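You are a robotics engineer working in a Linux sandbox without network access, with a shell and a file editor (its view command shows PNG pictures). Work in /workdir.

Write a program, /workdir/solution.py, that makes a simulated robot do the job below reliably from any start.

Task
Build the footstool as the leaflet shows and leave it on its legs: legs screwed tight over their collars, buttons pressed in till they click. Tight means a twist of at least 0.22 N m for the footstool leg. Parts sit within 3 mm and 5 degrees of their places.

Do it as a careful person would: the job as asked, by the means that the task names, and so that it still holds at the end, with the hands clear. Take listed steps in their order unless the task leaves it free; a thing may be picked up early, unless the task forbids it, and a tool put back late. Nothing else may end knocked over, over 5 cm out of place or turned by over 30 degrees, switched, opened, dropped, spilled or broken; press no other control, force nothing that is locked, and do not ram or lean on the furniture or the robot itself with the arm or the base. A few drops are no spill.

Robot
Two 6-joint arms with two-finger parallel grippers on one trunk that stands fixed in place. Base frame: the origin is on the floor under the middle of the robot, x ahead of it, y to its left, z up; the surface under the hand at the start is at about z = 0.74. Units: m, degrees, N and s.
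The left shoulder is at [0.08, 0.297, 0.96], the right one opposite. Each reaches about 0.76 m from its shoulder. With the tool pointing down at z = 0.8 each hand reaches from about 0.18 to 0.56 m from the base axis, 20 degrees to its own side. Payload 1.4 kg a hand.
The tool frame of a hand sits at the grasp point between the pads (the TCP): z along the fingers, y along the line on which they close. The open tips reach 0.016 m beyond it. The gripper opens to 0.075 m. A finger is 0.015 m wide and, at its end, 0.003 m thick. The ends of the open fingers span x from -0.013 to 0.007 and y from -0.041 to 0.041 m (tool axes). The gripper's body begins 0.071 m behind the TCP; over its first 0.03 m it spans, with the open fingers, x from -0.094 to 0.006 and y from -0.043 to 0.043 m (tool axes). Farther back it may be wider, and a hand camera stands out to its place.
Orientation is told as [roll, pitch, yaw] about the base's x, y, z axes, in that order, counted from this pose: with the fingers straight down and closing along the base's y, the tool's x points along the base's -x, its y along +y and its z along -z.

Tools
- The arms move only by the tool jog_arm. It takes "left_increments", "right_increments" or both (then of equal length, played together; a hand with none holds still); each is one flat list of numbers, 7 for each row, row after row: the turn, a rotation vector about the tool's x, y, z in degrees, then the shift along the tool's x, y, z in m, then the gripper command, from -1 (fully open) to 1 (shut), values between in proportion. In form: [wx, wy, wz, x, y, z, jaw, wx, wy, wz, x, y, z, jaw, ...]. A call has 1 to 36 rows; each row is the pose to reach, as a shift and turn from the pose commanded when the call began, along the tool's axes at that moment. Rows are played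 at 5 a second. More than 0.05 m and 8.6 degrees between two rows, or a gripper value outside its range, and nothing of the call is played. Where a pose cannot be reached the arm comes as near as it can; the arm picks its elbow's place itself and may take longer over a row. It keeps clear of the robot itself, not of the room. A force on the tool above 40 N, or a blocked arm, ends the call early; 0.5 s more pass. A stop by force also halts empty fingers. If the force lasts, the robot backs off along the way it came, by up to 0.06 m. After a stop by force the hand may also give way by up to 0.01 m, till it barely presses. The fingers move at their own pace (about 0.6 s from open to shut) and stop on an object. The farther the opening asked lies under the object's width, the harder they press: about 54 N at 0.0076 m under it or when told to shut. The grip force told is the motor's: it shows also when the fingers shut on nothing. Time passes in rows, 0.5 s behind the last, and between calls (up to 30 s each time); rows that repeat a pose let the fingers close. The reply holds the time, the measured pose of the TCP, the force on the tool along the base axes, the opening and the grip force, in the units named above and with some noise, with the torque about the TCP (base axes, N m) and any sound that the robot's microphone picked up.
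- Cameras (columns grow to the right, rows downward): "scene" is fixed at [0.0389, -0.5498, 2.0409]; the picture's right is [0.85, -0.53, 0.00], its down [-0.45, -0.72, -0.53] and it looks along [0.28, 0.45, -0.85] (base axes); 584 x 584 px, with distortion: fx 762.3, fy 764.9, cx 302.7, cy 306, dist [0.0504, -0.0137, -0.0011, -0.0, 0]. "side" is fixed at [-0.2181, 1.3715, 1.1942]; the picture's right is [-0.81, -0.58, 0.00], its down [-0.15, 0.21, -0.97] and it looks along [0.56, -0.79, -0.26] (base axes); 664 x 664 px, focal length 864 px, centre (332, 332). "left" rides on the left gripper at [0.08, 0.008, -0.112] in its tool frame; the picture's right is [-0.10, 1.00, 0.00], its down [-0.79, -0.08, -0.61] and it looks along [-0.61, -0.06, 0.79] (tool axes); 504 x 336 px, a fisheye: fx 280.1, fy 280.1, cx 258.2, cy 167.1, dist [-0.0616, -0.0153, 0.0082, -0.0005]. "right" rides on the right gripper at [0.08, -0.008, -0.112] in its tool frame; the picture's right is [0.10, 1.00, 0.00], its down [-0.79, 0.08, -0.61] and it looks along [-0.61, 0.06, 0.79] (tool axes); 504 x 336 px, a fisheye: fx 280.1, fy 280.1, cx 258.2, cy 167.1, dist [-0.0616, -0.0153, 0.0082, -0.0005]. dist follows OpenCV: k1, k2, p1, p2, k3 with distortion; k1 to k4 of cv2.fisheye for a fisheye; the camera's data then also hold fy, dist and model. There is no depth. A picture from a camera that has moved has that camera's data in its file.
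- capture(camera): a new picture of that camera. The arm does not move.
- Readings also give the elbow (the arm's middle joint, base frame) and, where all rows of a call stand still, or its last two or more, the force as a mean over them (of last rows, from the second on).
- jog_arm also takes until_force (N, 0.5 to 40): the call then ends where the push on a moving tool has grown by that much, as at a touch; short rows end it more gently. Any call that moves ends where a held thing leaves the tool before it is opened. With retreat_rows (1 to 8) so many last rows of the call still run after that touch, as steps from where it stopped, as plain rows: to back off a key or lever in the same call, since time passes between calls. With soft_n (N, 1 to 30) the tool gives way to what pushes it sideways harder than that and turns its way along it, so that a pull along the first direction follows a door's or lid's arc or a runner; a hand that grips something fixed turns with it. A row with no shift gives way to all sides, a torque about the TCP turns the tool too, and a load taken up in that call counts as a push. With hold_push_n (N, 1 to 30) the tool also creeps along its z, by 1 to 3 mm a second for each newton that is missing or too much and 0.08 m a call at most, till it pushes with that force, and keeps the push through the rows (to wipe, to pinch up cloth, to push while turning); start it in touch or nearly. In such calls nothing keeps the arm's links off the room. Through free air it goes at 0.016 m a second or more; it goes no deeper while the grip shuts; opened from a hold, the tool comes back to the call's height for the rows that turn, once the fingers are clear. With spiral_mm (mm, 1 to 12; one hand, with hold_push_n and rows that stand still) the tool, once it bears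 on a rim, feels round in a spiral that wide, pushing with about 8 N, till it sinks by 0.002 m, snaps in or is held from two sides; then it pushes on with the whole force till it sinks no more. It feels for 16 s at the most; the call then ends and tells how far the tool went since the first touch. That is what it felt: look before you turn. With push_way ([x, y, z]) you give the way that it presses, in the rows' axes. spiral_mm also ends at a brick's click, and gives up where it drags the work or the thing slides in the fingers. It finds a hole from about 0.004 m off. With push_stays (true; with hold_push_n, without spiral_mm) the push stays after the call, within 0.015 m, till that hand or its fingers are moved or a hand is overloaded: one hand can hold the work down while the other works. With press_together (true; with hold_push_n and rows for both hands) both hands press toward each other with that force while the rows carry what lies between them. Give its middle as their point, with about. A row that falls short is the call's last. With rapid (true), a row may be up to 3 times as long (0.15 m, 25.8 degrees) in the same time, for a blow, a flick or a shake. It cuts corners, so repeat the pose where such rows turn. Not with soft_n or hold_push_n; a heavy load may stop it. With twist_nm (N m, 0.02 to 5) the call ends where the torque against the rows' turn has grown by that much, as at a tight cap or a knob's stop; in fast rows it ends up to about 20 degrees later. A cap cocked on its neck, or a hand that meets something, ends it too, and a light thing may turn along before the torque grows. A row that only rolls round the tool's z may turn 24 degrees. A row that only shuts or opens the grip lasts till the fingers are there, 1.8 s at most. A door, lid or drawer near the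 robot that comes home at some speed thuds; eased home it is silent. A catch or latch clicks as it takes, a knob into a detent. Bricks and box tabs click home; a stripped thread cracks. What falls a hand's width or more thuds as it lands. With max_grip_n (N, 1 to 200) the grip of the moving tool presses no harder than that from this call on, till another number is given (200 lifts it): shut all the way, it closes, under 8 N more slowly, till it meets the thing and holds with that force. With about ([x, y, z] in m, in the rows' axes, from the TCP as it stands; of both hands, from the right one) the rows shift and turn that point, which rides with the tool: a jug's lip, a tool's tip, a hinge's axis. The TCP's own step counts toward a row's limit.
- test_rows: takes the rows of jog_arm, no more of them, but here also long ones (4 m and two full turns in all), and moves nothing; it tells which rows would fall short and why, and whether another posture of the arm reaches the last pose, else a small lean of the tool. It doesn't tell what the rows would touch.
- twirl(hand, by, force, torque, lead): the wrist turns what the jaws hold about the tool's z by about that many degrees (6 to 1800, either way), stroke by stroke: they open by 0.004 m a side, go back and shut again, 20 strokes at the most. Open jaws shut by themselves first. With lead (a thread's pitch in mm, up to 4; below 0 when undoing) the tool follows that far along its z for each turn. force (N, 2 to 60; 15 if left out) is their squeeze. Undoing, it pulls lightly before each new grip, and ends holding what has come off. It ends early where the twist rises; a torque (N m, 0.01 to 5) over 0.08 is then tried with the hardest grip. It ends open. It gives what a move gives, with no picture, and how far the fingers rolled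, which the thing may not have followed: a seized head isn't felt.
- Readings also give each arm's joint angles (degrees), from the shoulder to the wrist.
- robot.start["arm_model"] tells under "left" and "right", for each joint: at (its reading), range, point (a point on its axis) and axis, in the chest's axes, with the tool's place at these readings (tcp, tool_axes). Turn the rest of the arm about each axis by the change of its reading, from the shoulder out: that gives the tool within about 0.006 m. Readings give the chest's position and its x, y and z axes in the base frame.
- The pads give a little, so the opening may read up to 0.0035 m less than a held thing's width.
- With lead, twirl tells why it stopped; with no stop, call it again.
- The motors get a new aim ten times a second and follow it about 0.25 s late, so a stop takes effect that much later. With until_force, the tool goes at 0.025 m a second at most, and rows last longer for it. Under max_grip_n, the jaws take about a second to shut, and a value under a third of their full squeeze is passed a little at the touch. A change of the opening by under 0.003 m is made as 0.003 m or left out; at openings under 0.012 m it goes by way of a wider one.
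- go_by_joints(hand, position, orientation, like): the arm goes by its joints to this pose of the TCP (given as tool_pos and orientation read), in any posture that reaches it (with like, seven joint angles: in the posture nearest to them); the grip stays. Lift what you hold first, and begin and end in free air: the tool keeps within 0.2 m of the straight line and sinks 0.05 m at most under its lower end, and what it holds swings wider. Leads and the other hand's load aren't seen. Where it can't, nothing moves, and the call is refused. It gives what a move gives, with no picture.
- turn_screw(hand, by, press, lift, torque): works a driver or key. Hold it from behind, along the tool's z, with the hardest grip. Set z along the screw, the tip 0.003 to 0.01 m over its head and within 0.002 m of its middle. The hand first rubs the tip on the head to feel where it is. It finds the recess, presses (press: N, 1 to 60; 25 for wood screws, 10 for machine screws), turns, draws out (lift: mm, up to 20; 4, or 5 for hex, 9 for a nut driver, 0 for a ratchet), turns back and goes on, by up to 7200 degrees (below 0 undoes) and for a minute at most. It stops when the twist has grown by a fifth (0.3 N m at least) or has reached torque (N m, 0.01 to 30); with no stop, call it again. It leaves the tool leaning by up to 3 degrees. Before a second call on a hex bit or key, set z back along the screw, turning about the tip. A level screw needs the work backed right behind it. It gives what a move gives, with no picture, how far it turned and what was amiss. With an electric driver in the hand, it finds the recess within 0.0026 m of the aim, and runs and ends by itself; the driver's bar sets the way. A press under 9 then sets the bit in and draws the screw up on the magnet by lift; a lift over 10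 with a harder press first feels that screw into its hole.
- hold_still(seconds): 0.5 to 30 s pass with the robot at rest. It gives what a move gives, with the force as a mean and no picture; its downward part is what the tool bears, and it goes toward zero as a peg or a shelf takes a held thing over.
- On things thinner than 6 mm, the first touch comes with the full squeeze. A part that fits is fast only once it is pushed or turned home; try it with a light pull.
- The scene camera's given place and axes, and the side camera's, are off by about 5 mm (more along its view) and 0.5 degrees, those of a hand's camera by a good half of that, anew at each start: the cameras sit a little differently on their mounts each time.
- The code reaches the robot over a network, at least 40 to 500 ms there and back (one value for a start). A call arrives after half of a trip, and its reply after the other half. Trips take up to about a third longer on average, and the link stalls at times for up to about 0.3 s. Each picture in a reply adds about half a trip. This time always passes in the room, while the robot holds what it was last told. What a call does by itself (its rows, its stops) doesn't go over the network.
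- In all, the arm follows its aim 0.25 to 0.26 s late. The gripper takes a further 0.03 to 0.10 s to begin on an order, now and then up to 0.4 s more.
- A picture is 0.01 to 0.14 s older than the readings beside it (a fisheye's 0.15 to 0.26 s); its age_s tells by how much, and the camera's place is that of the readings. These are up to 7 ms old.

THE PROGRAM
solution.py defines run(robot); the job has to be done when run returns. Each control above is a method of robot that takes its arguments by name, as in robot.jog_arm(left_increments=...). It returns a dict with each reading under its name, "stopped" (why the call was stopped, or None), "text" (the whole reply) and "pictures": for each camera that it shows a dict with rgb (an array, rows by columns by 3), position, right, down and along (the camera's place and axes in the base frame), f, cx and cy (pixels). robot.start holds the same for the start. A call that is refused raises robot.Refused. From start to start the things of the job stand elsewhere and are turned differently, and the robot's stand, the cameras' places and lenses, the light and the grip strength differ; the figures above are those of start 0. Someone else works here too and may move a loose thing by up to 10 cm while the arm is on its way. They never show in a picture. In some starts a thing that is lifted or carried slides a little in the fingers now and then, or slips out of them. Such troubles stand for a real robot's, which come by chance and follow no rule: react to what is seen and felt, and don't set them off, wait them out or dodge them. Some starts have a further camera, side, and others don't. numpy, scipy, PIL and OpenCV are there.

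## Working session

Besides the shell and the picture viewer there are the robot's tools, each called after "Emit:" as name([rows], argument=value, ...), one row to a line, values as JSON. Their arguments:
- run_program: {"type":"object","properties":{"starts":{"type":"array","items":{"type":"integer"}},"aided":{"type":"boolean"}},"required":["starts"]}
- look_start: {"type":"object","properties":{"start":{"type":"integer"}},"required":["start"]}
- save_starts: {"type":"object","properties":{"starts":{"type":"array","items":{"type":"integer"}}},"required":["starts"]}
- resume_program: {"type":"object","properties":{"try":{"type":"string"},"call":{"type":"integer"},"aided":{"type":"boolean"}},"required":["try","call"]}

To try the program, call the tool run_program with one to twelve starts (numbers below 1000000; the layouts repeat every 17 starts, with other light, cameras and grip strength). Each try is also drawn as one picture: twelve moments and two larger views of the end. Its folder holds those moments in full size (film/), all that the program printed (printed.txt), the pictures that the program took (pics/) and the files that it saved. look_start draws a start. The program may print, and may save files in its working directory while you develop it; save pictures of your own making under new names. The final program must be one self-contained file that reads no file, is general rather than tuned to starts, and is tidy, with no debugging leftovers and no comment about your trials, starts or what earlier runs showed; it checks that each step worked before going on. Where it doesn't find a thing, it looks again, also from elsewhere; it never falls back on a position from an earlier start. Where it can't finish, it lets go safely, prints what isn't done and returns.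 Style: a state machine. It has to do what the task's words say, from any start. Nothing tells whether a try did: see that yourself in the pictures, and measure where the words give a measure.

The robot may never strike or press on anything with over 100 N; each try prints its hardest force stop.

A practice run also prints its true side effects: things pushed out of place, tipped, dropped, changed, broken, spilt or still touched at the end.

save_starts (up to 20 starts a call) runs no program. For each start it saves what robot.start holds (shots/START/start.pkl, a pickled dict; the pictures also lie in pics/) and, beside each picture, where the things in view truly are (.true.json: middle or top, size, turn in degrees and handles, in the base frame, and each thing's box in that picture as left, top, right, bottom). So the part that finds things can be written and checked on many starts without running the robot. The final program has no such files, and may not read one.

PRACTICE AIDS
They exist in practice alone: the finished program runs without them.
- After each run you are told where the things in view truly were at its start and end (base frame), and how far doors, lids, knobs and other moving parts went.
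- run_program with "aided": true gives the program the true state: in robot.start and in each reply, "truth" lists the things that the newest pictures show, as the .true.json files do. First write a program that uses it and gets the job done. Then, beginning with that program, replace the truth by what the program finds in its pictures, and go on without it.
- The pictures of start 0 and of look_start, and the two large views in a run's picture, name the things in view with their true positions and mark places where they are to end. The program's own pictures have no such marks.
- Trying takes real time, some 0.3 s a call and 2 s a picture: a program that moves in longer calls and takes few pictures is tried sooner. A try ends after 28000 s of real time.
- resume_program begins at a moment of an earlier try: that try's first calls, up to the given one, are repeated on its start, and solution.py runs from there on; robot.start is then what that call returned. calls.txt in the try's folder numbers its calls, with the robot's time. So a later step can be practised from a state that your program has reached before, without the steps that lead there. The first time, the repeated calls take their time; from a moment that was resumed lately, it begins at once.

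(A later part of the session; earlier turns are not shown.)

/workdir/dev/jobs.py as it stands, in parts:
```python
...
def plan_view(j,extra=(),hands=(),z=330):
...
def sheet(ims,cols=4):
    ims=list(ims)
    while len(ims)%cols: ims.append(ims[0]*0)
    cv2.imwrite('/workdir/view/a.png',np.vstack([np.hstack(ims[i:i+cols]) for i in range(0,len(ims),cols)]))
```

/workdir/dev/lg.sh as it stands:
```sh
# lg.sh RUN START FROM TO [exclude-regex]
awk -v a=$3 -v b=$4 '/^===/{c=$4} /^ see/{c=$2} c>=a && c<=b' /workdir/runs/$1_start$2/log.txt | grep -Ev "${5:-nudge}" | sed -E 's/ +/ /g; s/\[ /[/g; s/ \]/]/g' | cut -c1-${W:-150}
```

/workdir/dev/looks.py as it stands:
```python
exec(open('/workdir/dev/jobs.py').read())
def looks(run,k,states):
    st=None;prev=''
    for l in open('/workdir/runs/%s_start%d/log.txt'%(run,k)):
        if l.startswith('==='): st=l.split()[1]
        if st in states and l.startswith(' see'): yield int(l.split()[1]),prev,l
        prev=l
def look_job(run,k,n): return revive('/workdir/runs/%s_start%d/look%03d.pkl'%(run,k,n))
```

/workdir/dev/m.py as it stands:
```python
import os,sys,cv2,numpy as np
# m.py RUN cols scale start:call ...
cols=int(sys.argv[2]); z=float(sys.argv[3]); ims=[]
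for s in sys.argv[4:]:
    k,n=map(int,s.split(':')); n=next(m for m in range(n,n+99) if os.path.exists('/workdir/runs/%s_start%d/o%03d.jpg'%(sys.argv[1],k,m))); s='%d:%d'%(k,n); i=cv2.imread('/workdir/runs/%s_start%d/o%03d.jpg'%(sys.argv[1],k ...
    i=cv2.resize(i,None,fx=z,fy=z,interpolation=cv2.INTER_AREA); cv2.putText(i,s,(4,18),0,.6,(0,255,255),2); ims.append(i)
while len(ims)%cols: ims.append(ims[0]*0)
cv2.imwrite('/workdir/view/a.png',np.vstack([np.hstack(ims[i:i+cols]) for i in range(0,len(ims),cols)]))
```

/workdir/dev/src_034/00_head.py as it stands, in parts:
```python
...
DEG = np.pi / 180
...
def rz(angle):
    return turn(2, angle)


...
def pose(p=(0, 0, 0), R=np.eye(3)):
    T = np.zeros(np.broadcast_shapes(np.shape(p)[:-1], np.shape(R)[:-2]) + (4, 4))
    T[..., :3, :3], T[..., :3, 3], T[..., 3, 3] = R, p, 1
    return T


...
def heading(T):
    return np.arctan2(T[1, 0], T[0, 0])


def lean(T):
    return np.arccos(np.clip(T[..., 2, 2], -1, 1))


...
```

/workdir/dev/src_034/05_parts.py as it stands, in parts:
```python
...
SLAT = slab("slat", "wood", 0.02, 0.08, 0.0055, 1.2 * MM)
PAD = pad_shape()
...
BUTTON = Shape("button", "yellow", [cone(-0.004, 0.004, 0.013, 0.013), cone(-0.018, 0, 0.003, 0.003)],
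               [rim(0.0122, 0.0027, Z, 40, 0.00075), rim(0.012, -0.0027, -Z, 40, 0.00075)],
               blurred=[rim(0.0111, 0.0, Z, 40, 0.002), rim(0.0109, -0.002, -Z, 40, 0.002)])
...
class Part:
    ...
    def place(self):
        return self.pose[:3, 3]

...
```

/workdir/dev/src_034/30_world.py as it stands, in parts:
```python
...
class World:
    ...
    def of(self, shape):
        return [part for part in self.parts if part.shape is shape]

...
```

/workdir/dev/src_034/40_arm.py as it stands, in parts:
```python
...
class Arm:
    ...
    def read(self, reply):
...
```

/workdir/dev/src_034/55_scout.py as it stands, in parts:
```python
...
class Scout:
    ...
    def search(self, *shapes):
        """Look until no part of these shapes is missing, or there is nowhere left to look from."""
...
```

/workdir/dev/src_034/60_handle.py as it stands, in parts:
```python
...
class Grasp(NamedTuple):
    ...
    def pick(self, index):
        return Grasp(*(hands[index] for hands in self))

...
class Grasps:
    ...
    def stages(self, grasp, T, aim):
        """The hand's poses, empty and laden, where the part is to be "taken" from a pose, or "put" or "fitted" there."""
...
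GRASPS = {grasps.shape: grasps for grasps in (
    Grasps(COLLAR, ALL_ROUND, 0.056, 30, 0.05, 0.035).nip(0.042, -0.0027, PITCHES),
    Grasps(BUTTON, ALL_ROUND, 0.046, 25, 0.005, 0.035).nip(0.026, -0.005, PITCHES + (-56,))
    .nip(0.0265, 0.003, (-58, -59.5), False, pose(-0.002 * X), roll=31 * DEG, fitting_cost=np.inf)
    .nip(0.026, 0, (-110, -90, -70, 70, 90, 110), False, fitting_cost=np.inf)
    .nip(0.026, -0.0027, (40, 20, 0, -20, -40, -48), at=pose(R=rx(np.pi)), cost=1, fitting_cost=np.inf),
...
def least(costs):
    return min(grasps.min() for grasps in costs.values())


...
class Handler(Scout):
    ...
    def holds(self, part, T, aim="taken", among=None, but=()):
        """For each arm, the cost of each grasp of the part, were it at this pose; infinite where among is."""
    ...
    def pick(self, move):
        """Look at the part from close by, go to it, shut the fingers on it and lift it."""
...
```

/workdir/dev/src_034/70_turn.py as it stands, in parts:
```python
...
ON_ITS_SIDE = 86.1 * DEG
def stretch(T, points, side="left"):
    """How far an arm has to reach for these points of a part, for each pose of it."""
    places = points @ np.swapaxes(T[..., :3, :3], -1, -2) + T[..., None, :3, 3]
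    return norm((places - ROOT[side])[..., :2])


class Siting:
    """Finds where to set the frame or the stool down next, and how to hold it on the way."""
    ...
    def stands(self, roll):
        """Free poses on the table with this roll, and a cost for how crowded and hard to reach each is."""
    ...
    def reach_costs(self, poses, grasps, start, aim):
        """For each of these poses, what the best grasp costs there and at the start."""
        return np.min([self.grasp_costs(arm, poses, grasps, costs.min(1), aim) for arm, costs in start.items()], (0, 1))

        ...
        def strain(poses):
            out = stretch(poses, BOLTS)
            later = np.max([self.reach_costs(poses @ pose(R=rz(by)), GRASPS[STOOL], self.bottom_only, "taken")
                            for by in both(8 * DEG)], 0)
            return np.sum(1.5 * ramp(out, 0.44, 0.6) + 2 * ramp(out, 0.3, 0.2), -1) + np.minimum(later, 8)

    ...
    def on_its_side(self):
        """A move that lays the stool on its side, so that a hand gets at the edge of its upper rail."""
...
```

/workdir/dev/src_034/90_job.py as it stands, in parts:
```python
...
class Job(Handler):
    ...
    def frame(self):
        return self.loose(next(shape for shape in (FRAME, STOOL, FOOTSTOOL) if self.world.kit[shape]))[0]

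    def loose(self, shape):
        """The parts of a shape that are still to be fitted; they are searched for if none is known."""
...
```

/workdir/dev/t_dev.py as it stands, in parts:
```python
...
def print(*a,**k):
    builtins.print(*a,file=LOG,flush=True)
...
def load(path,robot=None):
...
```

View /workdir/view/a.png

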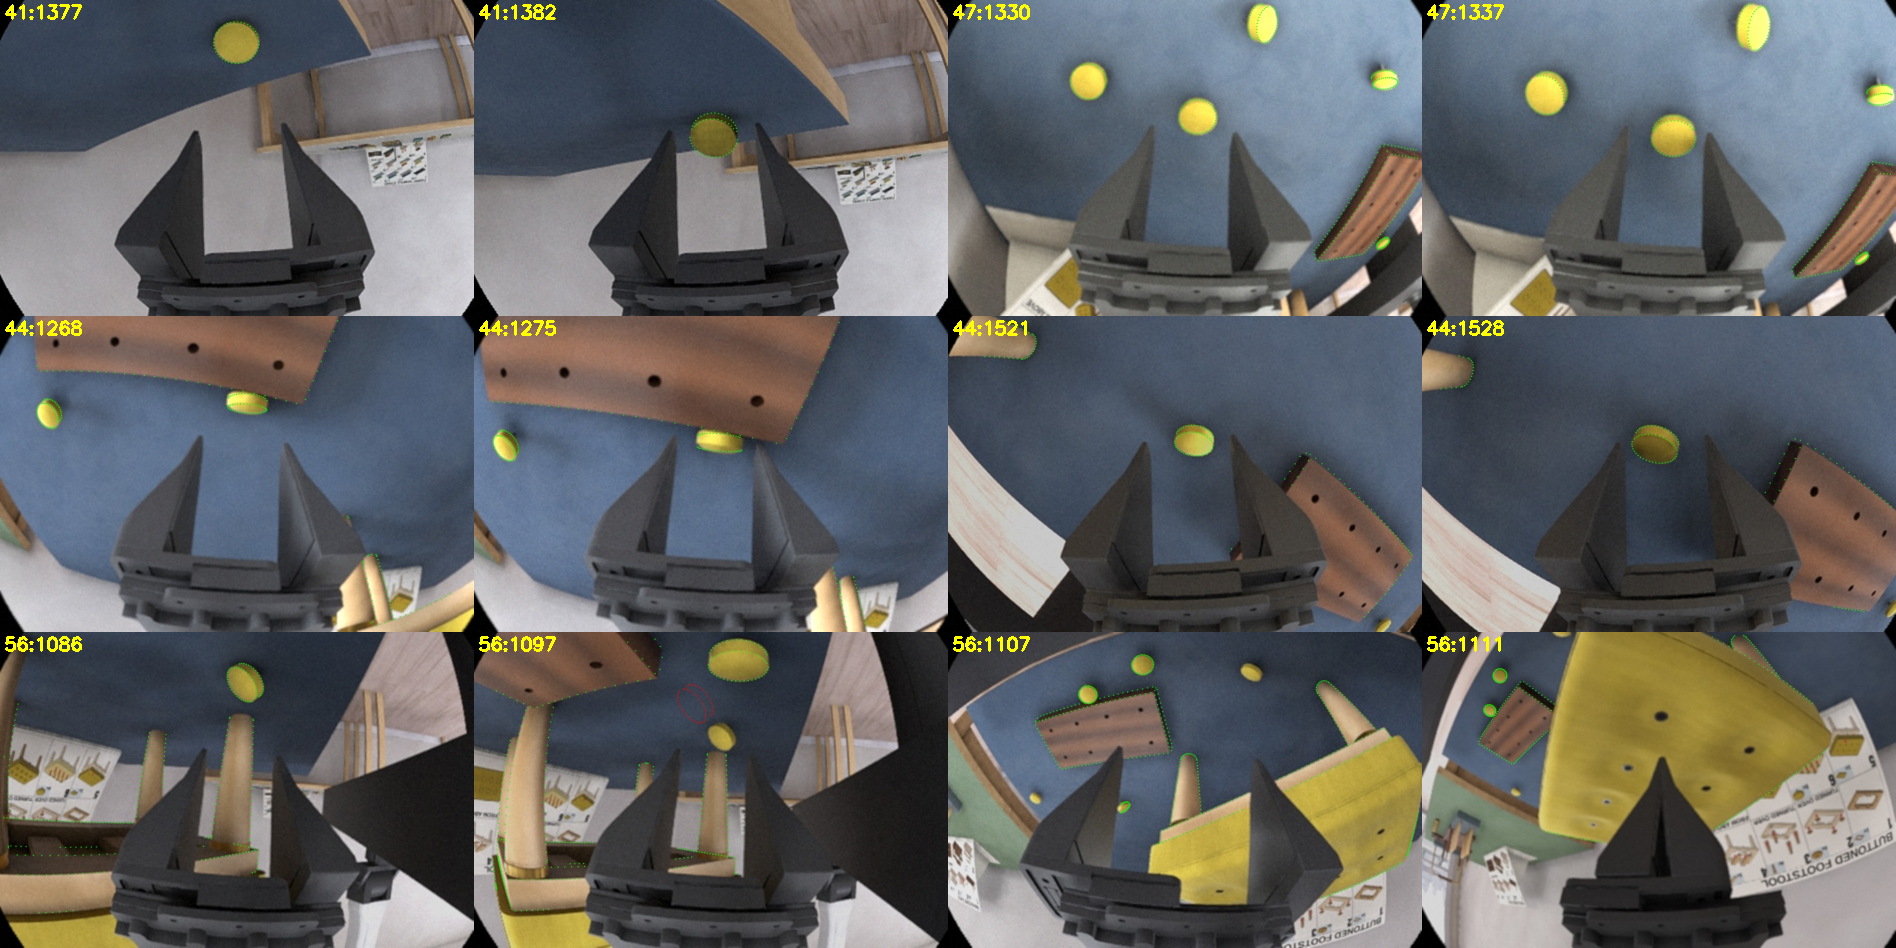

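```bash
cd /workdir/runs; python - <<'E'
import glob,re,numpy as np
R=[]
for f in sorted(glob.glob('03[14]*/log.txt')):
    cur=None
    for l in open(f):
        if l.startswith('==='): call=l.split()[3]
        if l.startswith(('fetch','shift')):
            cur=None
            if 'button' in l:
                m=re.search(r'at \[(.*?)\] (\w+) cost (\S+) pitch (\d+)',l); cur=dict(z=float(m[1].split(',')[2]),p=int(m[4]),k=f[:11],c=call)
        if cur and l.startswith('grasp miss'): cur['m']=np.array(l.split('[')[1].strip(']\n').split(),float)
        if cur and l.startswith('grip '): cur['g']=float(l.split()[1]); R.append(cur); cur=None
for name,sel in (('stand',lambda r:r['z']>0.7555),('toppled',lambda r:r['z']<=0.7555)):
    S=[r for r in R if sel(r) and 'm' in r]
    print(name,len(S),'z pct',np.percentile([r['m'][2] for r in S],[2,10,50,90,98]).round(1))
    print('  bad',[(r['k'][-2:],r['c'],r['p'],r['m'][2],r['g']) for r in S if r['g']<0.0225])
    print('  low ok',[(r['p'],r['m'][2],r['g']) for r in S if r['g']>=0.0225 and r['m'][2]<-2.3])
E
cd ../dev; W=130 bash lg.sh 034 47 1326 1340 zzz; W=130 bash lg.sh 034 63 1415 1427 zzz; grep -a "0.7[01][0-9]*, 0.7\|0.7[01] 0.75" ../runs/034_start41/log.txt | head -5 | cut -c1-150
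```

```text
stand 135 z pct [-4.9 -2.  -0.2  1.8  4.7]
  bad [('39', '80', 40, np.float64(-5.92), 0.0), ('39', '1947', 20, np.float64(-2.0), 0.0), ('39', '1971', 20, np.float64(0.18), 0.0), ('40', '1267', 28, np.float64(0.01), 0.0), ('40', '1288', 20, np.float64(0.96), 0.0039), ('40', '1305', 20, np.float64(2.38), 0.0205), ('40', '1324', 28, np.float64(1.6), 0.0), ('40', '1341', 28, np.float64(1.65), 0.0), ('43', '974', 0, np.float64(-4.29), 0.0122), ('43', '1142', 0, np.float64(4.83), 0.0102), ('47', '1326', 0, np.float64(-5.01), 0.012)]
  low ok [(48, np.float64(-4.45), 0.0241), (35, np.float64(-2.58), 0.0242), (40, np.float64(-5.72), 0.0246), (35, np.float64(-2.54), 0.0242), (28, np.float64(-4.11), 0.0243), (28, np.float64(-2.54), 0.0243), (44, np.float64(-4.82), 0.0243), (40, np.float64(-2.79), 0.0249), (44, np.float64(-3.88), 0.0241)]
toppled 70 z pct [-15.3  -2.2  -0.3   1.2   1.7]
  bad [('39', '1908', 20, np.float64(-19.48), 0.0), ('39', '2030', 10, np.float64(-19.18), 0.0), ('46', '1612', 10, np.float64(-8.92), 0.0), ('41', '1374', 0, np.float64(-1.56), 0.0), ('44', '1264', 52, np.float64(-2.47), 0.0), ('44', '1493', 20, np.float64(-2.7), 0.0), ('63', '1282', 60, np.float64(-0.35), 0.0205), ('63', '1415', 52, np.float64(-7.19), 0.0)]
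  low ok [(20, np.float64(-2.81), 0.0243)]
=== buttons call 1326 t 2555 cpu 236
fetch button at [0.518, -0.319, 0.758] right cost 4.5 pitch 0 [0.28 -0.05 0.75]
 see 1330 r [-1. 0.51 -0.53] 
 nudge [4.05 2.33 -12.66]
 nudge [-0.16 1.88 -11.81]
 nudge [0.06 -0.37 -11.16]
grasp miss [-3.02 -0.61 -5.01]
 see 1337 r [0.6 -0.25 0.66] 
 nudge [-3.56 -0.35 -5.76]
 nudge [-0.16 -0.38 -5.79]
grip 0.012 22.0
buttons: the fingers missed the button at [0.518, -0.319, 0.758]
=== buttons call 1340 t 2582 cpu 237
fetch button at [0.596, -0.342, 0.758] right cost 5.1 pitch 48 False
=== buttons call 1415 t 2738 cpu 117
fetch button at [0.334, 0.015, 0.754] right cost 5.3 pitch 52 False
 see 1419 r [-0.32 0.95 0.12] 
 nudge [-0.82 -0.22 -16.24]
grasp miss [-3.21 -1.29 -7.19]
 see 1424 r [0.24 -0.31 -0.14] 
 nudge [-3.9 -0.42 -7.06]
 nudge [1.09 2.83 -10.9]
 nudge [0.7 0.46 -12.24]
grip 0.0 22.0
buttons: the fingers missed the button at [0.332, 0.015, 0.754]
fetch button at [0.296, 0.716, 0.752] left cost 3.0 pitch 0 [0.34 0.58 0.75]
buttons: the fingers missed the button at [0.296, 0.716, 0.752]
```

```bash
cd /workdir/dev; W=140 bash lg.sh 034 57 707 790 'nudge|^ see.*\] $' | head -50; echo; W=140 bash lg.sh 034 35 872 900 'nudge|^ see.*\] $' | head -20; echo;  W=140 bash lg.sh 034 44 1015 1075 'nudge|^ see.*\] $' | head -40
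```

```text
=== turn_over call 707 t 1176 cpu 47
shift stool at [0.366, 0.017, 0.752] left cost 2.8 pitch 170 [0.37 -0.13 0.84] 7
grasp miss [-0.2 -0.16 -0.6]
grip 0.04 56.7
lifted [-3.19 3.14 26.4 0.98 1.03 0.19] [-0.3 0.5 -12.] 0.04 0.04
 see 720 l [-0.01 -0.19 -0.01] sto:0.98/0
seen [-2.83 3.17 27.11 0.7 0.74 0.14]
STOP ['time: 1210.0', "left joints allow a turn about the tool's z of: [40.0, -20.0]", 'stopped in row 8 (left hand): the held thing left th
turn_over: the left arm was stopped: stopped in row 8 (left hand): the held thing left the tool; the commanded pose is now the measured one
=== turn_over call 722 t 1211 cpu 52
lost sight of the stool at [0.373, -0.066, 0.868]
 see 731 r [0.2 0.17 -0.19] !sla:0.57/65
 find stool tilt 179 [380.19 -23.61 752.46] match 0.91
shift stool at [0.38, -0.024, 0.752] left cost 12.1 pitch 165 [0.39 -0.15 0.84] 7
grasp miss [2.44 -0.9 -0.78]
grip 0.04 57.0
lifted [-3.8 3.79 25.19 1.04 1.1 0.04] [-0.9 -0.2 -12.] 0.04 0.04
 see 749 l [0.21 0.04 -0.01] sto:0.97/0
seen [-4.19 3.6 24.46 0.02 1.05 0.14]
 see 753 l [1.32 -0.14 1.47] sto:0.99/1
 eased [60.65 39.27 24.24]
put down [4.76 -3.1 15.03 -0.7 -0.43 0.01] [0.8 0.3 -8.9]
turn_over: something lies in the way of the stool at [0.401, -0.186, 0.855]
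=== turn_over call 756 t 1286 cpu 60
STOP ['time: 1288.7', "left joints allow a turn about the tool's z of: [200.0, -30.0]", 'stops so far: 1', 'stopped in row 4 (left hand): th
 see 763 l [-0.66 -0.87 0.53] sto:0.98/2
 eased [50.4 84.35 8.65]
put down [1.91 -1.04 2.38 -0.44 -0.78 0.17] [0.5 -0.8 -9.8]
let down 14 [4.11 1.57 0.13 -0.27 -0.46 0.11] [-3.8 3.4 1.8]
released [3.46 1.69 0.34 -0.02 0.06 0.06] 
turn_over: there is no room to turn the stool over
=== turn_over call 786 t 1342 cpu 64
turn_over: there is no room to turn the stool over
=== turn_over call 787 t 1346 cpu 66
turn_over: there is no room to turn the stool over
=== turn_over call 788 t 1348 cpu 68
turn_over: there is no room to turn the stool over
=== turn_over call 789 t 1351 cpu 69
turn_over: there is no room to turn the stool over
=== turn_over call 790 t 1354 cpu 72
turn_over: there is no room to turn the stool over

 see 874 l [0.31 0.39 -0.38] sla:1.00/5
seen [2.63 3.85 31.85 0.7 0.01 0.02]
 see 878 l [-0.54 -0.09 -0.18] sla:1.00/2
 see 881 l [0.35 -0.44 0.38] sla:0.87/0
in hand [-0.26 -0.17 -16.13] lean 0.2 [-1.06 -0.95 16.33] 
 feel [0.05 -0.03 -0.77] [0.1 -0.3 1.2] 
lowered [-0.1 -0.01 0.86 0.2 -0.18 -0.46] [0.8 0. 2.3] 
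released [-0.04 -0.04 -0.02 0.06 0.03 -0.22] 
=== slats call 894 t 1675 cpu 102
slats: no hand can bring the slat at [0.439, 0.548, 0.799] to its place
=== slats call 895 t 1676 cpu 102
slats: no hand can bring the slat at [0.439, 0.548, 0.799] to its place
=== slats call 896 t 1677 cpu 102
slats: no hand can bring the slat at [0.439, 0.548, 0.799] to its place
=== slats call 897 t 1679 cpu 102
slats: no hand can bring the slat at [0.439, 0.548, 0.799] to its place
=== slats call 898 t 1680 cpu 103
slats: no hand can bring the slat at [0.439, 0.548, 0.799] to its place
=== slats call 899 t 1682 cpu 103
slats: no hand can bring the slat at [0.439, 0.548, 0.799] to its place

released [0.37 -0.43 0.12 0.24 -0.2 0.02] 
=== slats call 1019 t 1952 cpu 124
=== pad call 1020 t 1953 cpu 124
fetch pad at [0.501, 0.547, 0.772] left cost 14.7 pitch 71 False
grasp miss [2.16 -2.38 -0.37]
grip 0.0467 58.4
lifted [24.46 -23.77 60.86 -4.51 20.12 -1.86] [1.6 0.7 -6.3] 0.0467 0.0451
 see 1037 l [-0.36 0.21 -0.34] pad:0.97/4
seen [35.91 2.63 46.23 0.42 22.2 8.91]
pad: as it sits in the hand, the pad at [0.536, 0.55, 0.818] cannot be brought to [0.52 0.18 0.95]
=== pad call 1038 t 1986 cpu 125
recover: as it sits in the hand, the pad at [0.535, 0.547, 0.838] cannot be brought to [0.5 0.55 0.77]
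recover: as it sits in the hand, the pad at [0.534, 0.545, 0.857] cannot be brought to [0.5 0.55 0.77]
lost sight of the pad at [0.534, 0.535, 0.818]
 find pad tilt 0 [552.88 526.46 772.53] match 0.92
fetch pad at [0.553, 0.526, 0.773] left cost 13.3 pitch 71 False
grasp miss [-0.32 -5.02 1.77]
grip 0.0451 59.2
lifted [26.27 -2.53 59.13 -0.71 19.17 -0.22] [-0.6 -0.8 -7.4] 0.0451 0.0448
```

```bash
cd /workdir/dev; cat > tmp.py <<'E'
exec(open('/workdir/dev/looks.py').read())
P=builtins.print
j,st=load(glob.glob('/workdir/runs/034_start57/state_786_*')[0]); s=j.frame
P(s,heading(s.pose)/DEG,lean(s.pose)/DEG,s.mishaps,j.setbacks,[len(a.stops) for a in j.arms],j.world.unsafe)
S=Siting(j,s)
for a,c in S.start.items(): P(a.side,np.flatnonzero(np.isfinite(c.min(1))),c.min(1)[np.isfinite(c.min(1))])
for roll in (ON_ITS_SIDE,0.,np.pi):
    p,c=S.stands(roll); P(roll,len(p),c.min() if len(c) else None)
p,c=S.stands(ON_ITS_SIDE); e=S.reach_costs(p,S.grasps,S.edge_only,'taken'); P(np.isfinite(e).sum())
m=S.on_its_side(); P(m,len(S.moves))
ims=[plan_view(j,z=400)]
j,st=load(glob.glob('/workdir/runs/034_start35/state_894_*')[0]); s=j.loose(SLAT)[0]
P(s,lean(s.pose)/DEG,j.world.of(PAD),least(j.holds(s,s.pose)),least(j.holds(s,pose([*s.place[:2],.8005],rz(heading(s.pose))))))
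ims.append(plan_view(j,z=400))
j,st=load(glob.glob('/workdir/runs/034_start41/state_1374_*')[0]);ims.append(plan_view(j,z=400))
sheet(ims,3)
E
python tmp.py; grep -an "0.7[012][0-9]*, 0.75\|0.296\|0.3 0.7\|0\.7[0-9]* *0\.75\]" ../runs/034_start41/log.txt | head -5 | cut -c1-150; grep -a -B3 -A12 "lost sight" ../runs/034_start35/log.txt | cut -c1-140 | grep -av nudge | head -24
```

```text
stool at [0.386, -0.022, 0.753] -121.45058852090581 179.86763734730658 1 3 [0, 1] {}
right [] []
left [ 2  3 26 27] [0.58 0.88 1.1  1.39]
1.5027284859671177 0 None
0.0 0 None
3.141592653589793 211 1.1605732637156565
0
None 0
slat at [0.439, 0.548, 0.799] 12.629575115522774 [pad at [0.41, 0.593, 0.771]] inf 0.2447032414982948
24:shift button at [0.239, 0.229, 0.758] left cost 2.1 pitch 0 [0.29 0.72 0.75] -135
480:fetch leg at [0.505, -0.296, 0.806] right cost 0.4 pitch 28 False
793:fetch button at [0.296, 0.716, 0.752] left cost 3.0 pitch 0 [0.34 0.58 0.75]
801:buttons: the fingers missed the button at [0.296, 0.716, 0.752]
STOP ['time: 1578.9', "left joints allow a turn about the tool's z of: [150.0, -80.0]", 'stopped in row 6 (left hand): the held thing left t
slats: the left arm was stopped: stopped in row 6 (left hand): the held thing left the tool; the commanded pose is now the measured one
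=== slats call 844 t 1580 cpu 87
lost sight of the slat at [0.442, 0.5, 0.873]
 see 849 l [-0.9  -0.23  0.18] pad:1.00/42
 see 852 l [ 0.97  0.1  -0.1 ] 
 see 855 l [-0.08 -0.3  -0.33] 
 see 859 r [-0.65  0.43  0.23] 
 see 862 r [ 0.58 -0.49 -0.12] 
  find slat tilt 9 [436.48 547.43 800.7 ] match 0.74
fetch slat at [0.334, 0.595, 0.802] left cost 1.6 pitch 20 False
 see 866 l [-1.08  0.27  0.61] pad:1.00/35
grasp miss [-0.83 -0.22 -0.19]
```

View /workdir/view/a.png

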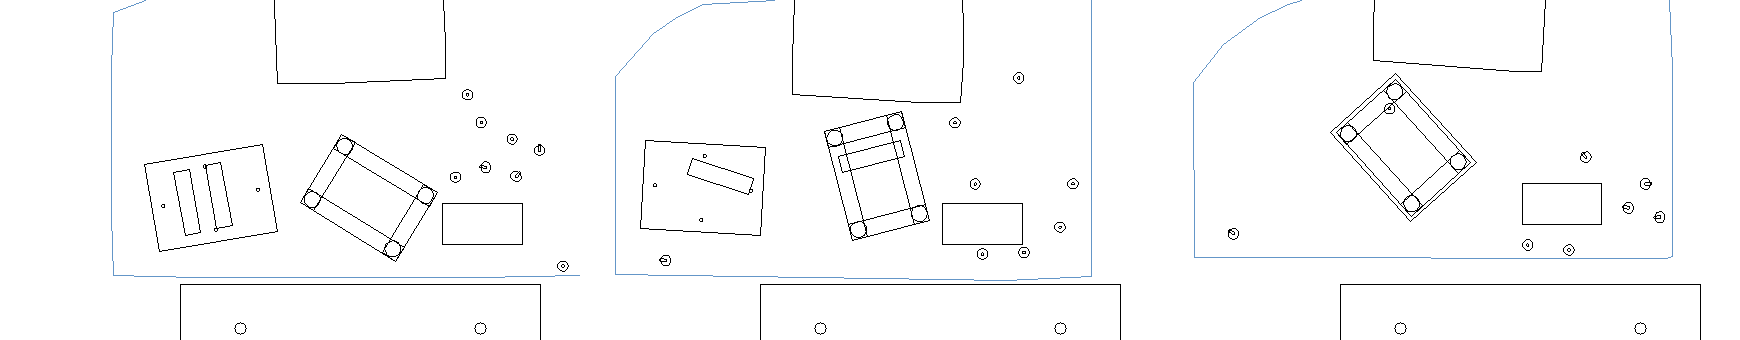

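```bash
cd /workdir/runs; python - <<'E'
import glob,re,numpy as np,collections
C=collections.Counter()
for f in sorted(glob.glob('03[14]*/log.txt')):
    blocks=open(f).read().split('=== ')
    for b in blocks:
        if not b.startswith('buttons') or ' press ' not in b: continue
        kind='ins' if 'lowered' in b else 'thumb'
        pr=re.findall(r'press (\d+) \[(.*?)\] \[(.*?)\]',b)
        ok='snap' in b and b.rfind('snap')>b.rfind('pop')
        C[kind,pr[-1][0],ok]+=1
        if kind=='thumb' and (not ok or 'eased' in b): print(f[:11],b.split()[2],ok,re.findall(r'eased \[ *(\d+)',b),[(p[0],np.array(p[1].split(),float).round(0).tolist()) for p in pr])
print(C)
E
cd ../dev; W=130 bash lg.sh 034 48 1355 1362 zzz | head -8;  python m.py 034 3 0.6 48:1340 48:1354 48:1359; grep -n "BUTTON =" -A6 src/05_parts.py; grep -n "SEATS =" -A10 src/05_parts.py
```

```text
031_start34 993 False ['101', '175'] [('10', [-2.0, -1.0, -0.0])]
031_start34 1006 False ['98', '156'] [('10', [-1.0, -0.0, -1.0])]
031_start34 1018 False ['98', '173'] [('10', [-3.0, 0.0, -1.0])]
031_start34 1031 False ['96', '171'] [('10', [-3.0, 0.0, -1.0])]
031_start34 1043 False ['97', '173'] [('10', [-2.0, -0.0, -1.0])]
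031_start34 1055 False ['95', '172'] [('10', [-3.0, 0.0, -0.0])]
031_start34 1067 False ['94', '170'] [('10', [-3.0, 0.0, -1.0])]
031_start34 1079 False ['96', '171'] [('10', [-2.0, 1.0, 1.0])]
031_start39 1502 True ['86'] [('10', [-0.0, 0.0, 1.0])]
031_start39 1647 True ['77'] [('10', [0.0, 0.0, 1.0])]
031_start43 847 True ['67'] [('10', [-0.0, 0.0, 1.0])]
031_start43 962 True ['49'] [('10', [-0.0, 0.0, 1.0])]
031_start46 1558 False ['54', '91'] [('10', [-1.0, -1.0, 1.0]), ('16', [-1.0, -0.0, 1.0]), ('22', [2.0, -2.0, 7.0]), ('27', [2.0, -2.0, 7.0])]
031_start46 1572 False ['55', '93'] [('10', [0.0, 0.0, 0.0]), ('16', [0.0, 1.0, 1.0]), ('22', [2.0, -1.0, 6.0]), ('27', [2.0, -1.0, 7.0])]
031_start46 1584 False [] [('10', [1.0, -0.0, 1.0]), ('16', [0.0, -0.0, 1.0]), ('22', [1.0, -1.0, 2.0]), ('27', [3.0, -2.0, 7.0])]
034_start41 1364 True ['99'] [('10', [-2.0, -0.0, 1.0])]
034_start41 1490 True ['79'] [('10', [0.0, -0.0, 0.0])]
034_start47 1230 True ['81'] [('10', [0.0, 0.0, -0.0])]
034_start48 1355 False ['140', '186', '262', '298'] [('10', [12.0, 5.0, 16.0]), ('16', [11.0, 5.0, 14.0]), ('22', [11.0, 6.0, 11.0]), ('27', [11.0, 5.0, 11.0])]
034_start53 1012 True ['94'] [('10', [-1.0, -0.0, 0.0])]
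034_start53 1084 True ['77'] [('10', [1.0, -0.0, 0.0])]
034_start53 1133 True ['74'] [('10', [-0.0, 0.0, 0.0])]
034_start53 1180 True ['66'] [('10', [1.0, 0.0, 1.0])]
034_start53 1228 True ['51'] [('10', [-0.0, -0.0, 1.0])]
034_start53 1295 True ['48'] [('10', [0.0, 0.0, 1.0])]
Counter({('ins', '10', False): 50, ('thumb', '10', True): 42, ('ins', '10', True): 39, ('thumb', '10', False): 8, ('thumb', '27', False): 4})
=== buttons call 1355 t 2582 cpu 103
 see 1359 l [-0.02 0.45 -0.15] 
 nudge [-5.73 -1.06 -23.93]
 nudge [-4.69 0.28 -23.88]
 nudge [-2.47 1.87 -23.61]
 nudge [-2.32 1.6 -23.46]
 nudge [-0.71 0.89 -23.43]
 eased [140.02 52.69 4.82]
209:BUTTON = Shape("button", "yellow", [cone(-0.004, 0.004, 0.013, 0.013), cone(-0.018, 0, 0.003, 0.003)],
210-               [rim(0.0122, 0.0027, Z, 40, 0.00075), rim(0.012, -0.0027, -Z, 40, 0.00075)],
211-               blurred=[rim(0.0111, 0.0, Z, 40, 0.002), rim(0.0109, -0.002, -Z, 40, 0.002)])
212-SEATS = {COLLAR: pose(BOLTS - 0.004 * Z, rx(np.pi)),
213-         LEG: pose(BOLTS - 0.073 * Z, rx(np.pi)),
214-         SLAT: pose(grid(both(NOTCH_X), [0], [NOTCH_FLOOR + 0.0055])),
215-         PAD: pose([(FRAME_HALF + PAD_HALF) * Z]),
212:SEATS = {COLLAR: pose(BOLTS - 0.004 * Z, rx(np.pi)),
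213-         LEG: pose(BOLTS - 0.073 * Z, rx(np.pi)),
214-         SLAT: pose(grid(both(NOTCH_X), [0], [NOTCH_FLOOR + 0.0055])),
215-         PAD: pose([(FRAME_HALF + PAD_HALF) * Z]),
216-         BUTTON: pose(PAD.holes + 0.006 * Z)}
217-STOOL = Assembly("stool", FRAME, [(LEG, seat) for seat in SEATS[LEG]])
218-FOOTSTOOL = Assembly("footstool", PAD, [(shape, inv(SEATS[PAD][0]) @ T) for shape, T in STOOL.pieces])
219-
220-
221-class Part:
222-    """A thing on the table. Its pose is its own, or counted from the part or hand that bears it."""
```

View /workdir/view/a.png

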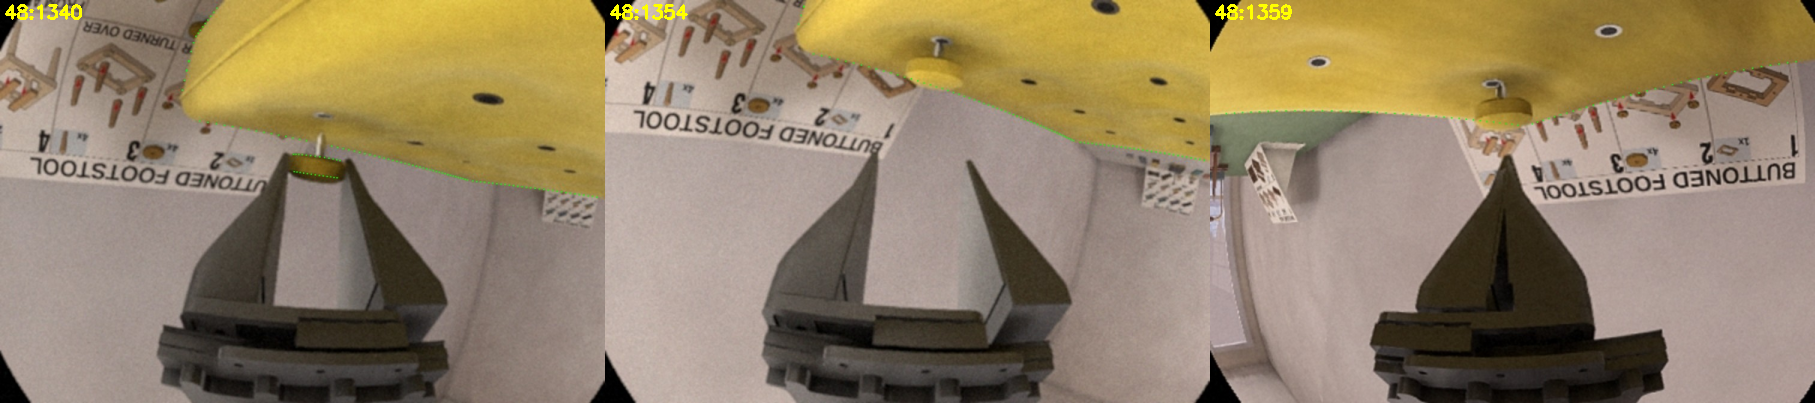

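```bash
cd /workdir/runs; python - <<'E'
import glob,re,numpy as np,collections
D=collections.defaultdict(list)
for f in sorted(glob.glob('03[014]*/log.txt')):
    blocks=open(f).read().split('=== ')
    for b,nx in zip(blocks,blocks[1:]+['']):
        if not b.startswith('buttons') or 'in hand' not in b: continue
        p=int(re.findall(r'pitch (\d+)',b)[-1]); n=b.count('in hand')
        res='S' if 'snap' in b else 'X' if 'does not go in' in b else 'e' if 'buttons:' in b else 't' if 'snap' in nx and 'fetch' not in nx else '?'
        lo=re.findall(r'lowered \[(.*?)\]',b); pr=re.findall(r'press 10 \[(.*?)\]',b); fe=re.findall(r'feel \[(.*?)\]',b)
        x='(%.0f,%.0f)'%(float(fe[-1].split()[2]),float(lo[-1].split()[2])-float(pr[-1].split()[2])) if lo and pr and p>39 else ''
        D[p].append('%d%s%s'%(n,res,x))
for p in sorted(D): print(p,' '.join(D[p]))
E
cd ../dev; W=110 bash lg.sh 034 48 1318 1354 'nudge|^ see' | tail -32
```

```text
10 1S 1t 1t 1t 1S 1t
20 1t 1S 1t 1S 1t 1t 1S 5X 1e 1S 5X 1e 1S 1t 1S 1? 1t
28 1t 1t 1t 1t 1S 1t 1S 1S 1t 1S 1t 1t 1t 1S 1t 1S 1t 1t 1S 1S 1t 1S 1S 1S 1t 1t 1t 1t 1S 1S 1t 1S 1t 1t 1t 1t 1t 1t 1t 1t 1S 1t 1S 1S 1t 1t 1S 1S 1S 1t 1t 1t 1t
30 1t 1t 1S
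35 1t 1S 1t 1t 1S 1S 2S 1t 1S 1S 1t 1S 1S 1t 1S 1S 1S 1S 1t 1t 1S 1t 1S 2S 1S 1t 1S
40 1S(-0,-2) 1S(2,0) 1t(-2,-1) 1t(2,0) 1S(-0,-2) 4t(-2,4) 1t(-3,1) 1S(-0,0) 1t(-1,3) 1t(-1,-0) 1?(1,0) 1t(2,0) 1t(-3,3) 1t(-0,2)
44 1S(0,0) 3t(0,4) 1S(1,-2) 1S 1S(2,-1) 1S(2,-0) 1t(-1,1)
48 1S(-0,-0) 4S(2,-0) 5X(5,9)
52 2?(0,3)
56 1?(0,4)
grasp miss [1.57 -0.82 0.91]
grip 0.0248 25.6
lifted [2.79 0.07 36.28 -0.07 -0.67 -0.11] [-0.1 0.3 -1.5] 0.0248 0.0248
seen [2.18 0.58 35.53 1.94 -0.5 -0.09]
in hand [-3.08 0.28 -12.01] lean 0.4 [-0.34 0.04 16.62] 
 feel [-0.36 0.31 3.26] [1.5 -0.1 2.1] 
 feel [1.06 3.96 5.54] [-5.9 -4. -1.7] 
 feel [-1.14 1.69 3.89] [5.6 3.5 1.3] 
 feel [-1.01 1.79 4.03] [7. 3.4 1.] 
 feel [0.72 -1.92 2.97] [-4.4 -2. -1.5] 
 feel [-0.68 -0.33 0.23] [5.8 2.9 0.6] 
lowered [-0.1 0.24 3.77 0.88 -1.5 1.45] [-0.2 -0.9 0.8] 
 eased [126.45 102.44 55.79]
 press 10 [-0.11 -0.41 -0.59] [3.3 1.5 7.2] 
released [-0.29 0.91 -0.25 -0.08 0.09 0.15] 
```

```bash
cd /workdir/dev; cat > tmp.py <<'E'
exec(open('/workdir/dev/looks.py').read())
P=builtins.print
ims=[]
for d in sorted(glob.glob('/workdir/runs/03[14]_*')):
    L=open(d+'/log.txt').read().split('\n'); b=[l for l in L if l.startswith('=== slats')]
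    if not b: continue
    j,st=load(glob.glob(d+'/state_%s_*'%b[0].split()[3])[0]); T=j.frame.pose
    out=np.minimum(stretch(T,PAD.holes),stretch(T,PAD.holes,'right'))
    P(d[-11:],'L%d'%(int(d[-2:])%17),np.sort(out)[::-1][:3].round(3).tolist(),[l for l in L if l.startswith('rest')][-1][:70])
    if out.max()>.545: ims.append(plan_view(j,z=300))
sheet(ims,4)
a=j.arms[1]; g=GRASPS[BUTTON]
for row in range(6,14):
    outs=np.arange(.35,.7,.005); ok=[np.isfinite(g.strain(a,g.all.pick(row),*g.stages(g.all.pick(row),pose([.06+o,.3,.953]),'fitted'))).any() for o in outs]
    P('%.0f:%.3f'%(lean(g.all.open[row,0])/DEG,outs[ok].max() if any(ok) else 0),end=' ')
E
python tmp.py
```

```text
031_start20 L3 [0.548, 0.506, 0.491] rest 7.744189148667409 [0.94 1.38 1.31 4.11]
031_start30 L13 [0.501, 0.473, 0.453] rest 16.858929782351538 [ 2.08  0.38  0.65 13.75]
031_start33 L16 [0.536, 0.502, 0.482] rest 6.703213575494804 [0.6  0.67 0.76 4.68]
031_start34 L0 [0.557, 0.51, 0.51] rest 10.579284281103725 [1.11 1.4  0.88 7.19]
031_start39 L5 [0.568, 0.511, 0.498] rest 23.588644962924846 [ 2.92  1.49  1.49 17.69]
031_start40 L6 [0.501, 0.497, 0.487] rest 18.96644644507822 [ 0.65  1.27  1.45 15.59]
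031_start42 L8 [0.607, 0.568, 0.555] rest 22.77083677565687 [ 2.78  1.64  1.62 16.73]
031_start43 L9 [0.493, 0.458, 0.439] rest 9.389355904504386 [0.3  0.46 0.5  8.13]
031_start46 L12 [0.541, 0.516, 0.482] rest 9.950724293492133 [0.68 0.81 0.91 7.54]
034_start35 L1 [0.507, 0.469, 0.455] rest 14.710986895715543 [ 0.24  0.48  0.57 13.42]
034_start38 L4 [0.6, 0.556, 0.549] rest 9.47739217994858 [1.99 1.44 1.46 4.58]
034_start41 L7 [0.553, 0.509, 0.503] rest 7.453757455647379 [0.8  0.8  0.94 4.93]
034_start44 L10 [0.573, 0.546, 0.516] rest 21.06550305596631 [ 1.63  1.87  3.11 14.45]
034_start45 L11 [0.518, 0.493, 0.46] rest 8.40251059447113 [0.43 0.95 1.05 5.97]
034_start47 L13 [0.503, 0.476, 0.457] rest 19.33494181303608 [ 0.25  1.83  0.44 16.8 ]
034_start48 L14 [0.605, 0.565, 0.547] rest 12.702290557731473 [2.95 1.71 3.03 5.02]
034_start53 L2 [0.554, 0.509, 0.506] rest 9.375422796154 [0.86 1.17 3.76 3.59]
034_start56 L5 [0.528, 0.474, 0.448] rest 23.10016984006435 [ 0.78  0.93  0.62 20.77]
034_start63 L12 [0.551, 0.526, 0.493] rest 15.06396058397451 [ 0.83  1.34  1.42 11.48]
20:0.495 28:0.535 35:0.570 40:0.595 44:0.615 48:0.635 52:0.655 56:0.675 
```

```bash
cd /workdir/dev; cat ed.py; grep -n "def jacobian" -A12 src/00_head.py; grep -n "def joint_room" -A5 src/00_head.py; cat src/75_pad.py | sed -n 1,92p
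```

```text
import glob
def rep(n,a,b,count=1):
    p=glob.glob('/workdir/dev/src/%s*'%n)[0] if n[0].isdigit() else '/workdir/dev/'+n
    s=open(p).read(); assert a in s,(n,a); assert count!=1 or s.count(a)==1,(n,a,'twice'); open(p,'w').write(s.replace(a,b))
def cut(n,a,b,new):
    p=glob.glob('/workdir/dev/src/%s*'%n)[0] if n[0].isdigit() else '/workdir/dev/'+n
    s=open(p).read(); i=s.index(a); j=s.index(b,i+1) if b else len(s); open(p,'w').write(s[:i]+new+s[j:])
159:def jacobian(side, q, point=None):
160-    T, places, axes, _ = chain(side, q)
161-    point = T[:3, 3] if point is None else point
162-    return np.vstack([cross(axes, point - places).T, axes.T])
163-
164-
165-def inverse(side, T):
166-    """Elbow-up joint angles for one hand pose or many; NaN where it is too far."""
167-    R = T[..., :3, :3]
168-    w = T[..., :3, 3] - R @ LINKS[5] - ROOT[side]
169-    swing = np.arctan2(w[..., 1], w[..., 0])
170-    M = rz(-swing) @ R
171-    pitch = np.arctan2(M[..., 0, 2], M[..., 2, 2])
184:def joint_room(q):
185-    """How far a posture keeps from the nearest joint limit; below zero if out of reach."""
186-    # Near its straight end the elbow turns far for a little more reach.
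187-    return np.nan_to_num(np.minimum((q - JOINT_LOW) * [1, 1, 0.4, 1, 1, 1], JOINT_HIGH - q).min(-1), nan=-1.0)
188-
189-


# ---------------------------------------------------------------- fitting the pad

def is_seated(pad, stool):
    """Whether the pad lies flat on the frame, as it does only with all its dowels in their holes."""
    off = pad.place - (stool.pose @ SEATS[PAD][0])[:3, 3]
    return off[2] < 2.5 * MM and norm(off) < 0.015 and lean(pad.pose) < 2.5 * DEG


class Padding:
    """Sets the held pad's dowels into the frame's holes, the one farthest from the hand first."""

    TILT = 2.3 * DEG

    def __init__(self, handler, arm, stool):
        self.handler, self.world, self.arm, self.pad, self.stool = handler, handler.world, arm, arm.held, stool
        lifted = handler.best_turn(arm, shifted(stool.pose @ SEATS[PAD][0], 0.024 * Z))
        self.seat = inv(stool.pose) @ shifted(lifted, -0.024 * Z)
        tips = DOWELS + PAD.foot
        self.onlooker, self.dowel = None, tips[(tips @ arm.move.grasp.back).argmin()]

    @property
    def back(self):
        return self.arm.move.grasp.at(self.stool.pose @ self.seat).back

    def over_seat(self, height, tilt=TILT):
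        """The hand's pose with the pad's far dowel this high over its seat, and the near side raised by a tilt."""
        T = shifted(self.stool.pose @ self.seat, height * Z)
        tip = carry(T, self.dowel)
        return pose(tip, rot(tilt * cross(self.back, Z))) @ shifted(T, -tip) @ inv(self.pad.local)

    def is_down(self, within):
        off = gap(self.stool.pose @ self.seat, self.pad.pose)
        print("pad", off / U6, self.arm.force, true_gap(self))  # DEV
        return off[2] < within and norm(off[:2]) < 4 * MM or is_seated(self.pad, self.stool)

    def watch(self):
        """The hand that holds the pad sees it only edge on; the other hand's camera has the last word."""
        if self.arm.held:
            self.handler.check_hold(self.arm, self.stool)
            self.is_down(0)  # DEV
            self.world.doubt(self.pad, SLID * [3, 0.5, 3, 0.2, 1.5, 0.2])
        return self.onlooker and self.handler.look(self.onlooker, self.pad, self.stool)

    def hover(self):
        arm = self.arm
        for height in (0.022, 0.016):
            self.watch()
            self.is_down(0)  # DEV
            arm.settle(self.over_seat(height), MM, carry(self.pad.local, self.dowel), partly=True)

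    def rub(self, width):
        """Bear on the far dowel and zigzag across its hole; once it is in, the pad turns about it."""
        arm, start, weight = self.arm, self.over_seat(2 * MM), GRASPS[PAD].weight
        arm.glide(start, 0.003, burden=0.75 * weight, free=False, partly=True)
        self.handler.rub(arm, start, unit(start[:3, 2] * [1, 1, 0]), width, lambda: self.is_down(7.5 * MM))
        arm.glide(self.over_seat(0.0, 0.5 * DEG), 0.003, burden=0.3 * weight, free=False, partly=True)
        self.world.doubt(self.stool, 2 * NUDGED)
        self.world.doubt(self.pad, 0.5 * SLID)

    def let_go(self):
        """Open the hand so that its lower finger stays where it is, and draw that out from under the pad."""
        arm, pad = self.arm, self.pad
        arm.held = None
        self.world.put(pad, None, self.stool.pose @ self.seat, 6 * SEATED)
        arm.glide(shifted(arm.pose, 6 * MM * Z), 0.003, jaw=arm.opening + 0.012, burden=np.zeros(3), free=False, partly=True)
        arm.glide(shifted(arm.pose, 0.034 * self.back), 0.004, free=False, partly=True)
        arm.settle(shifted(pad.pose @ arm.move.grasp.entry, -2 * MM * Z), 8 * MM, partly=True)
        self.handler.rise(arm, 0.04)
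        self.world.doubt(self.stool, 2 * NUDGED)
        if not (self.watch() and is_seated(pad, self.stool)):
            self.handler.inspect(pad, 0.15)
        self.is_down(0)  # DEV

    def run(self):
        arm = self.arm
        self.handler.travel(arm, self.over_seat(0.045))
        with suppress(Trouble):
            other, T = self.handler.vantage(self.stool.place + 0.03 * Z, 0.2, slant=50 * DEG)
            self.handler.travel(other, T, OPEN)
            self.onlooker = other
        for width in (4 * MM, 6 * MM, 5 * MM, 8 * MM):
            self.hover()
            self.rub(width)
            self.watch()
            if self.is_down(5.5 * MM):
                self.let_go()
                break
            arm.glide(self.over_seat(0.02), 0.004, burden=GRASPS[PAD].weight, partly=True)
        if arm.held or not is_seated(self.pad, self.stool):
            raise Trouble(f"the dowels of the {self.pad} do not go in")
```

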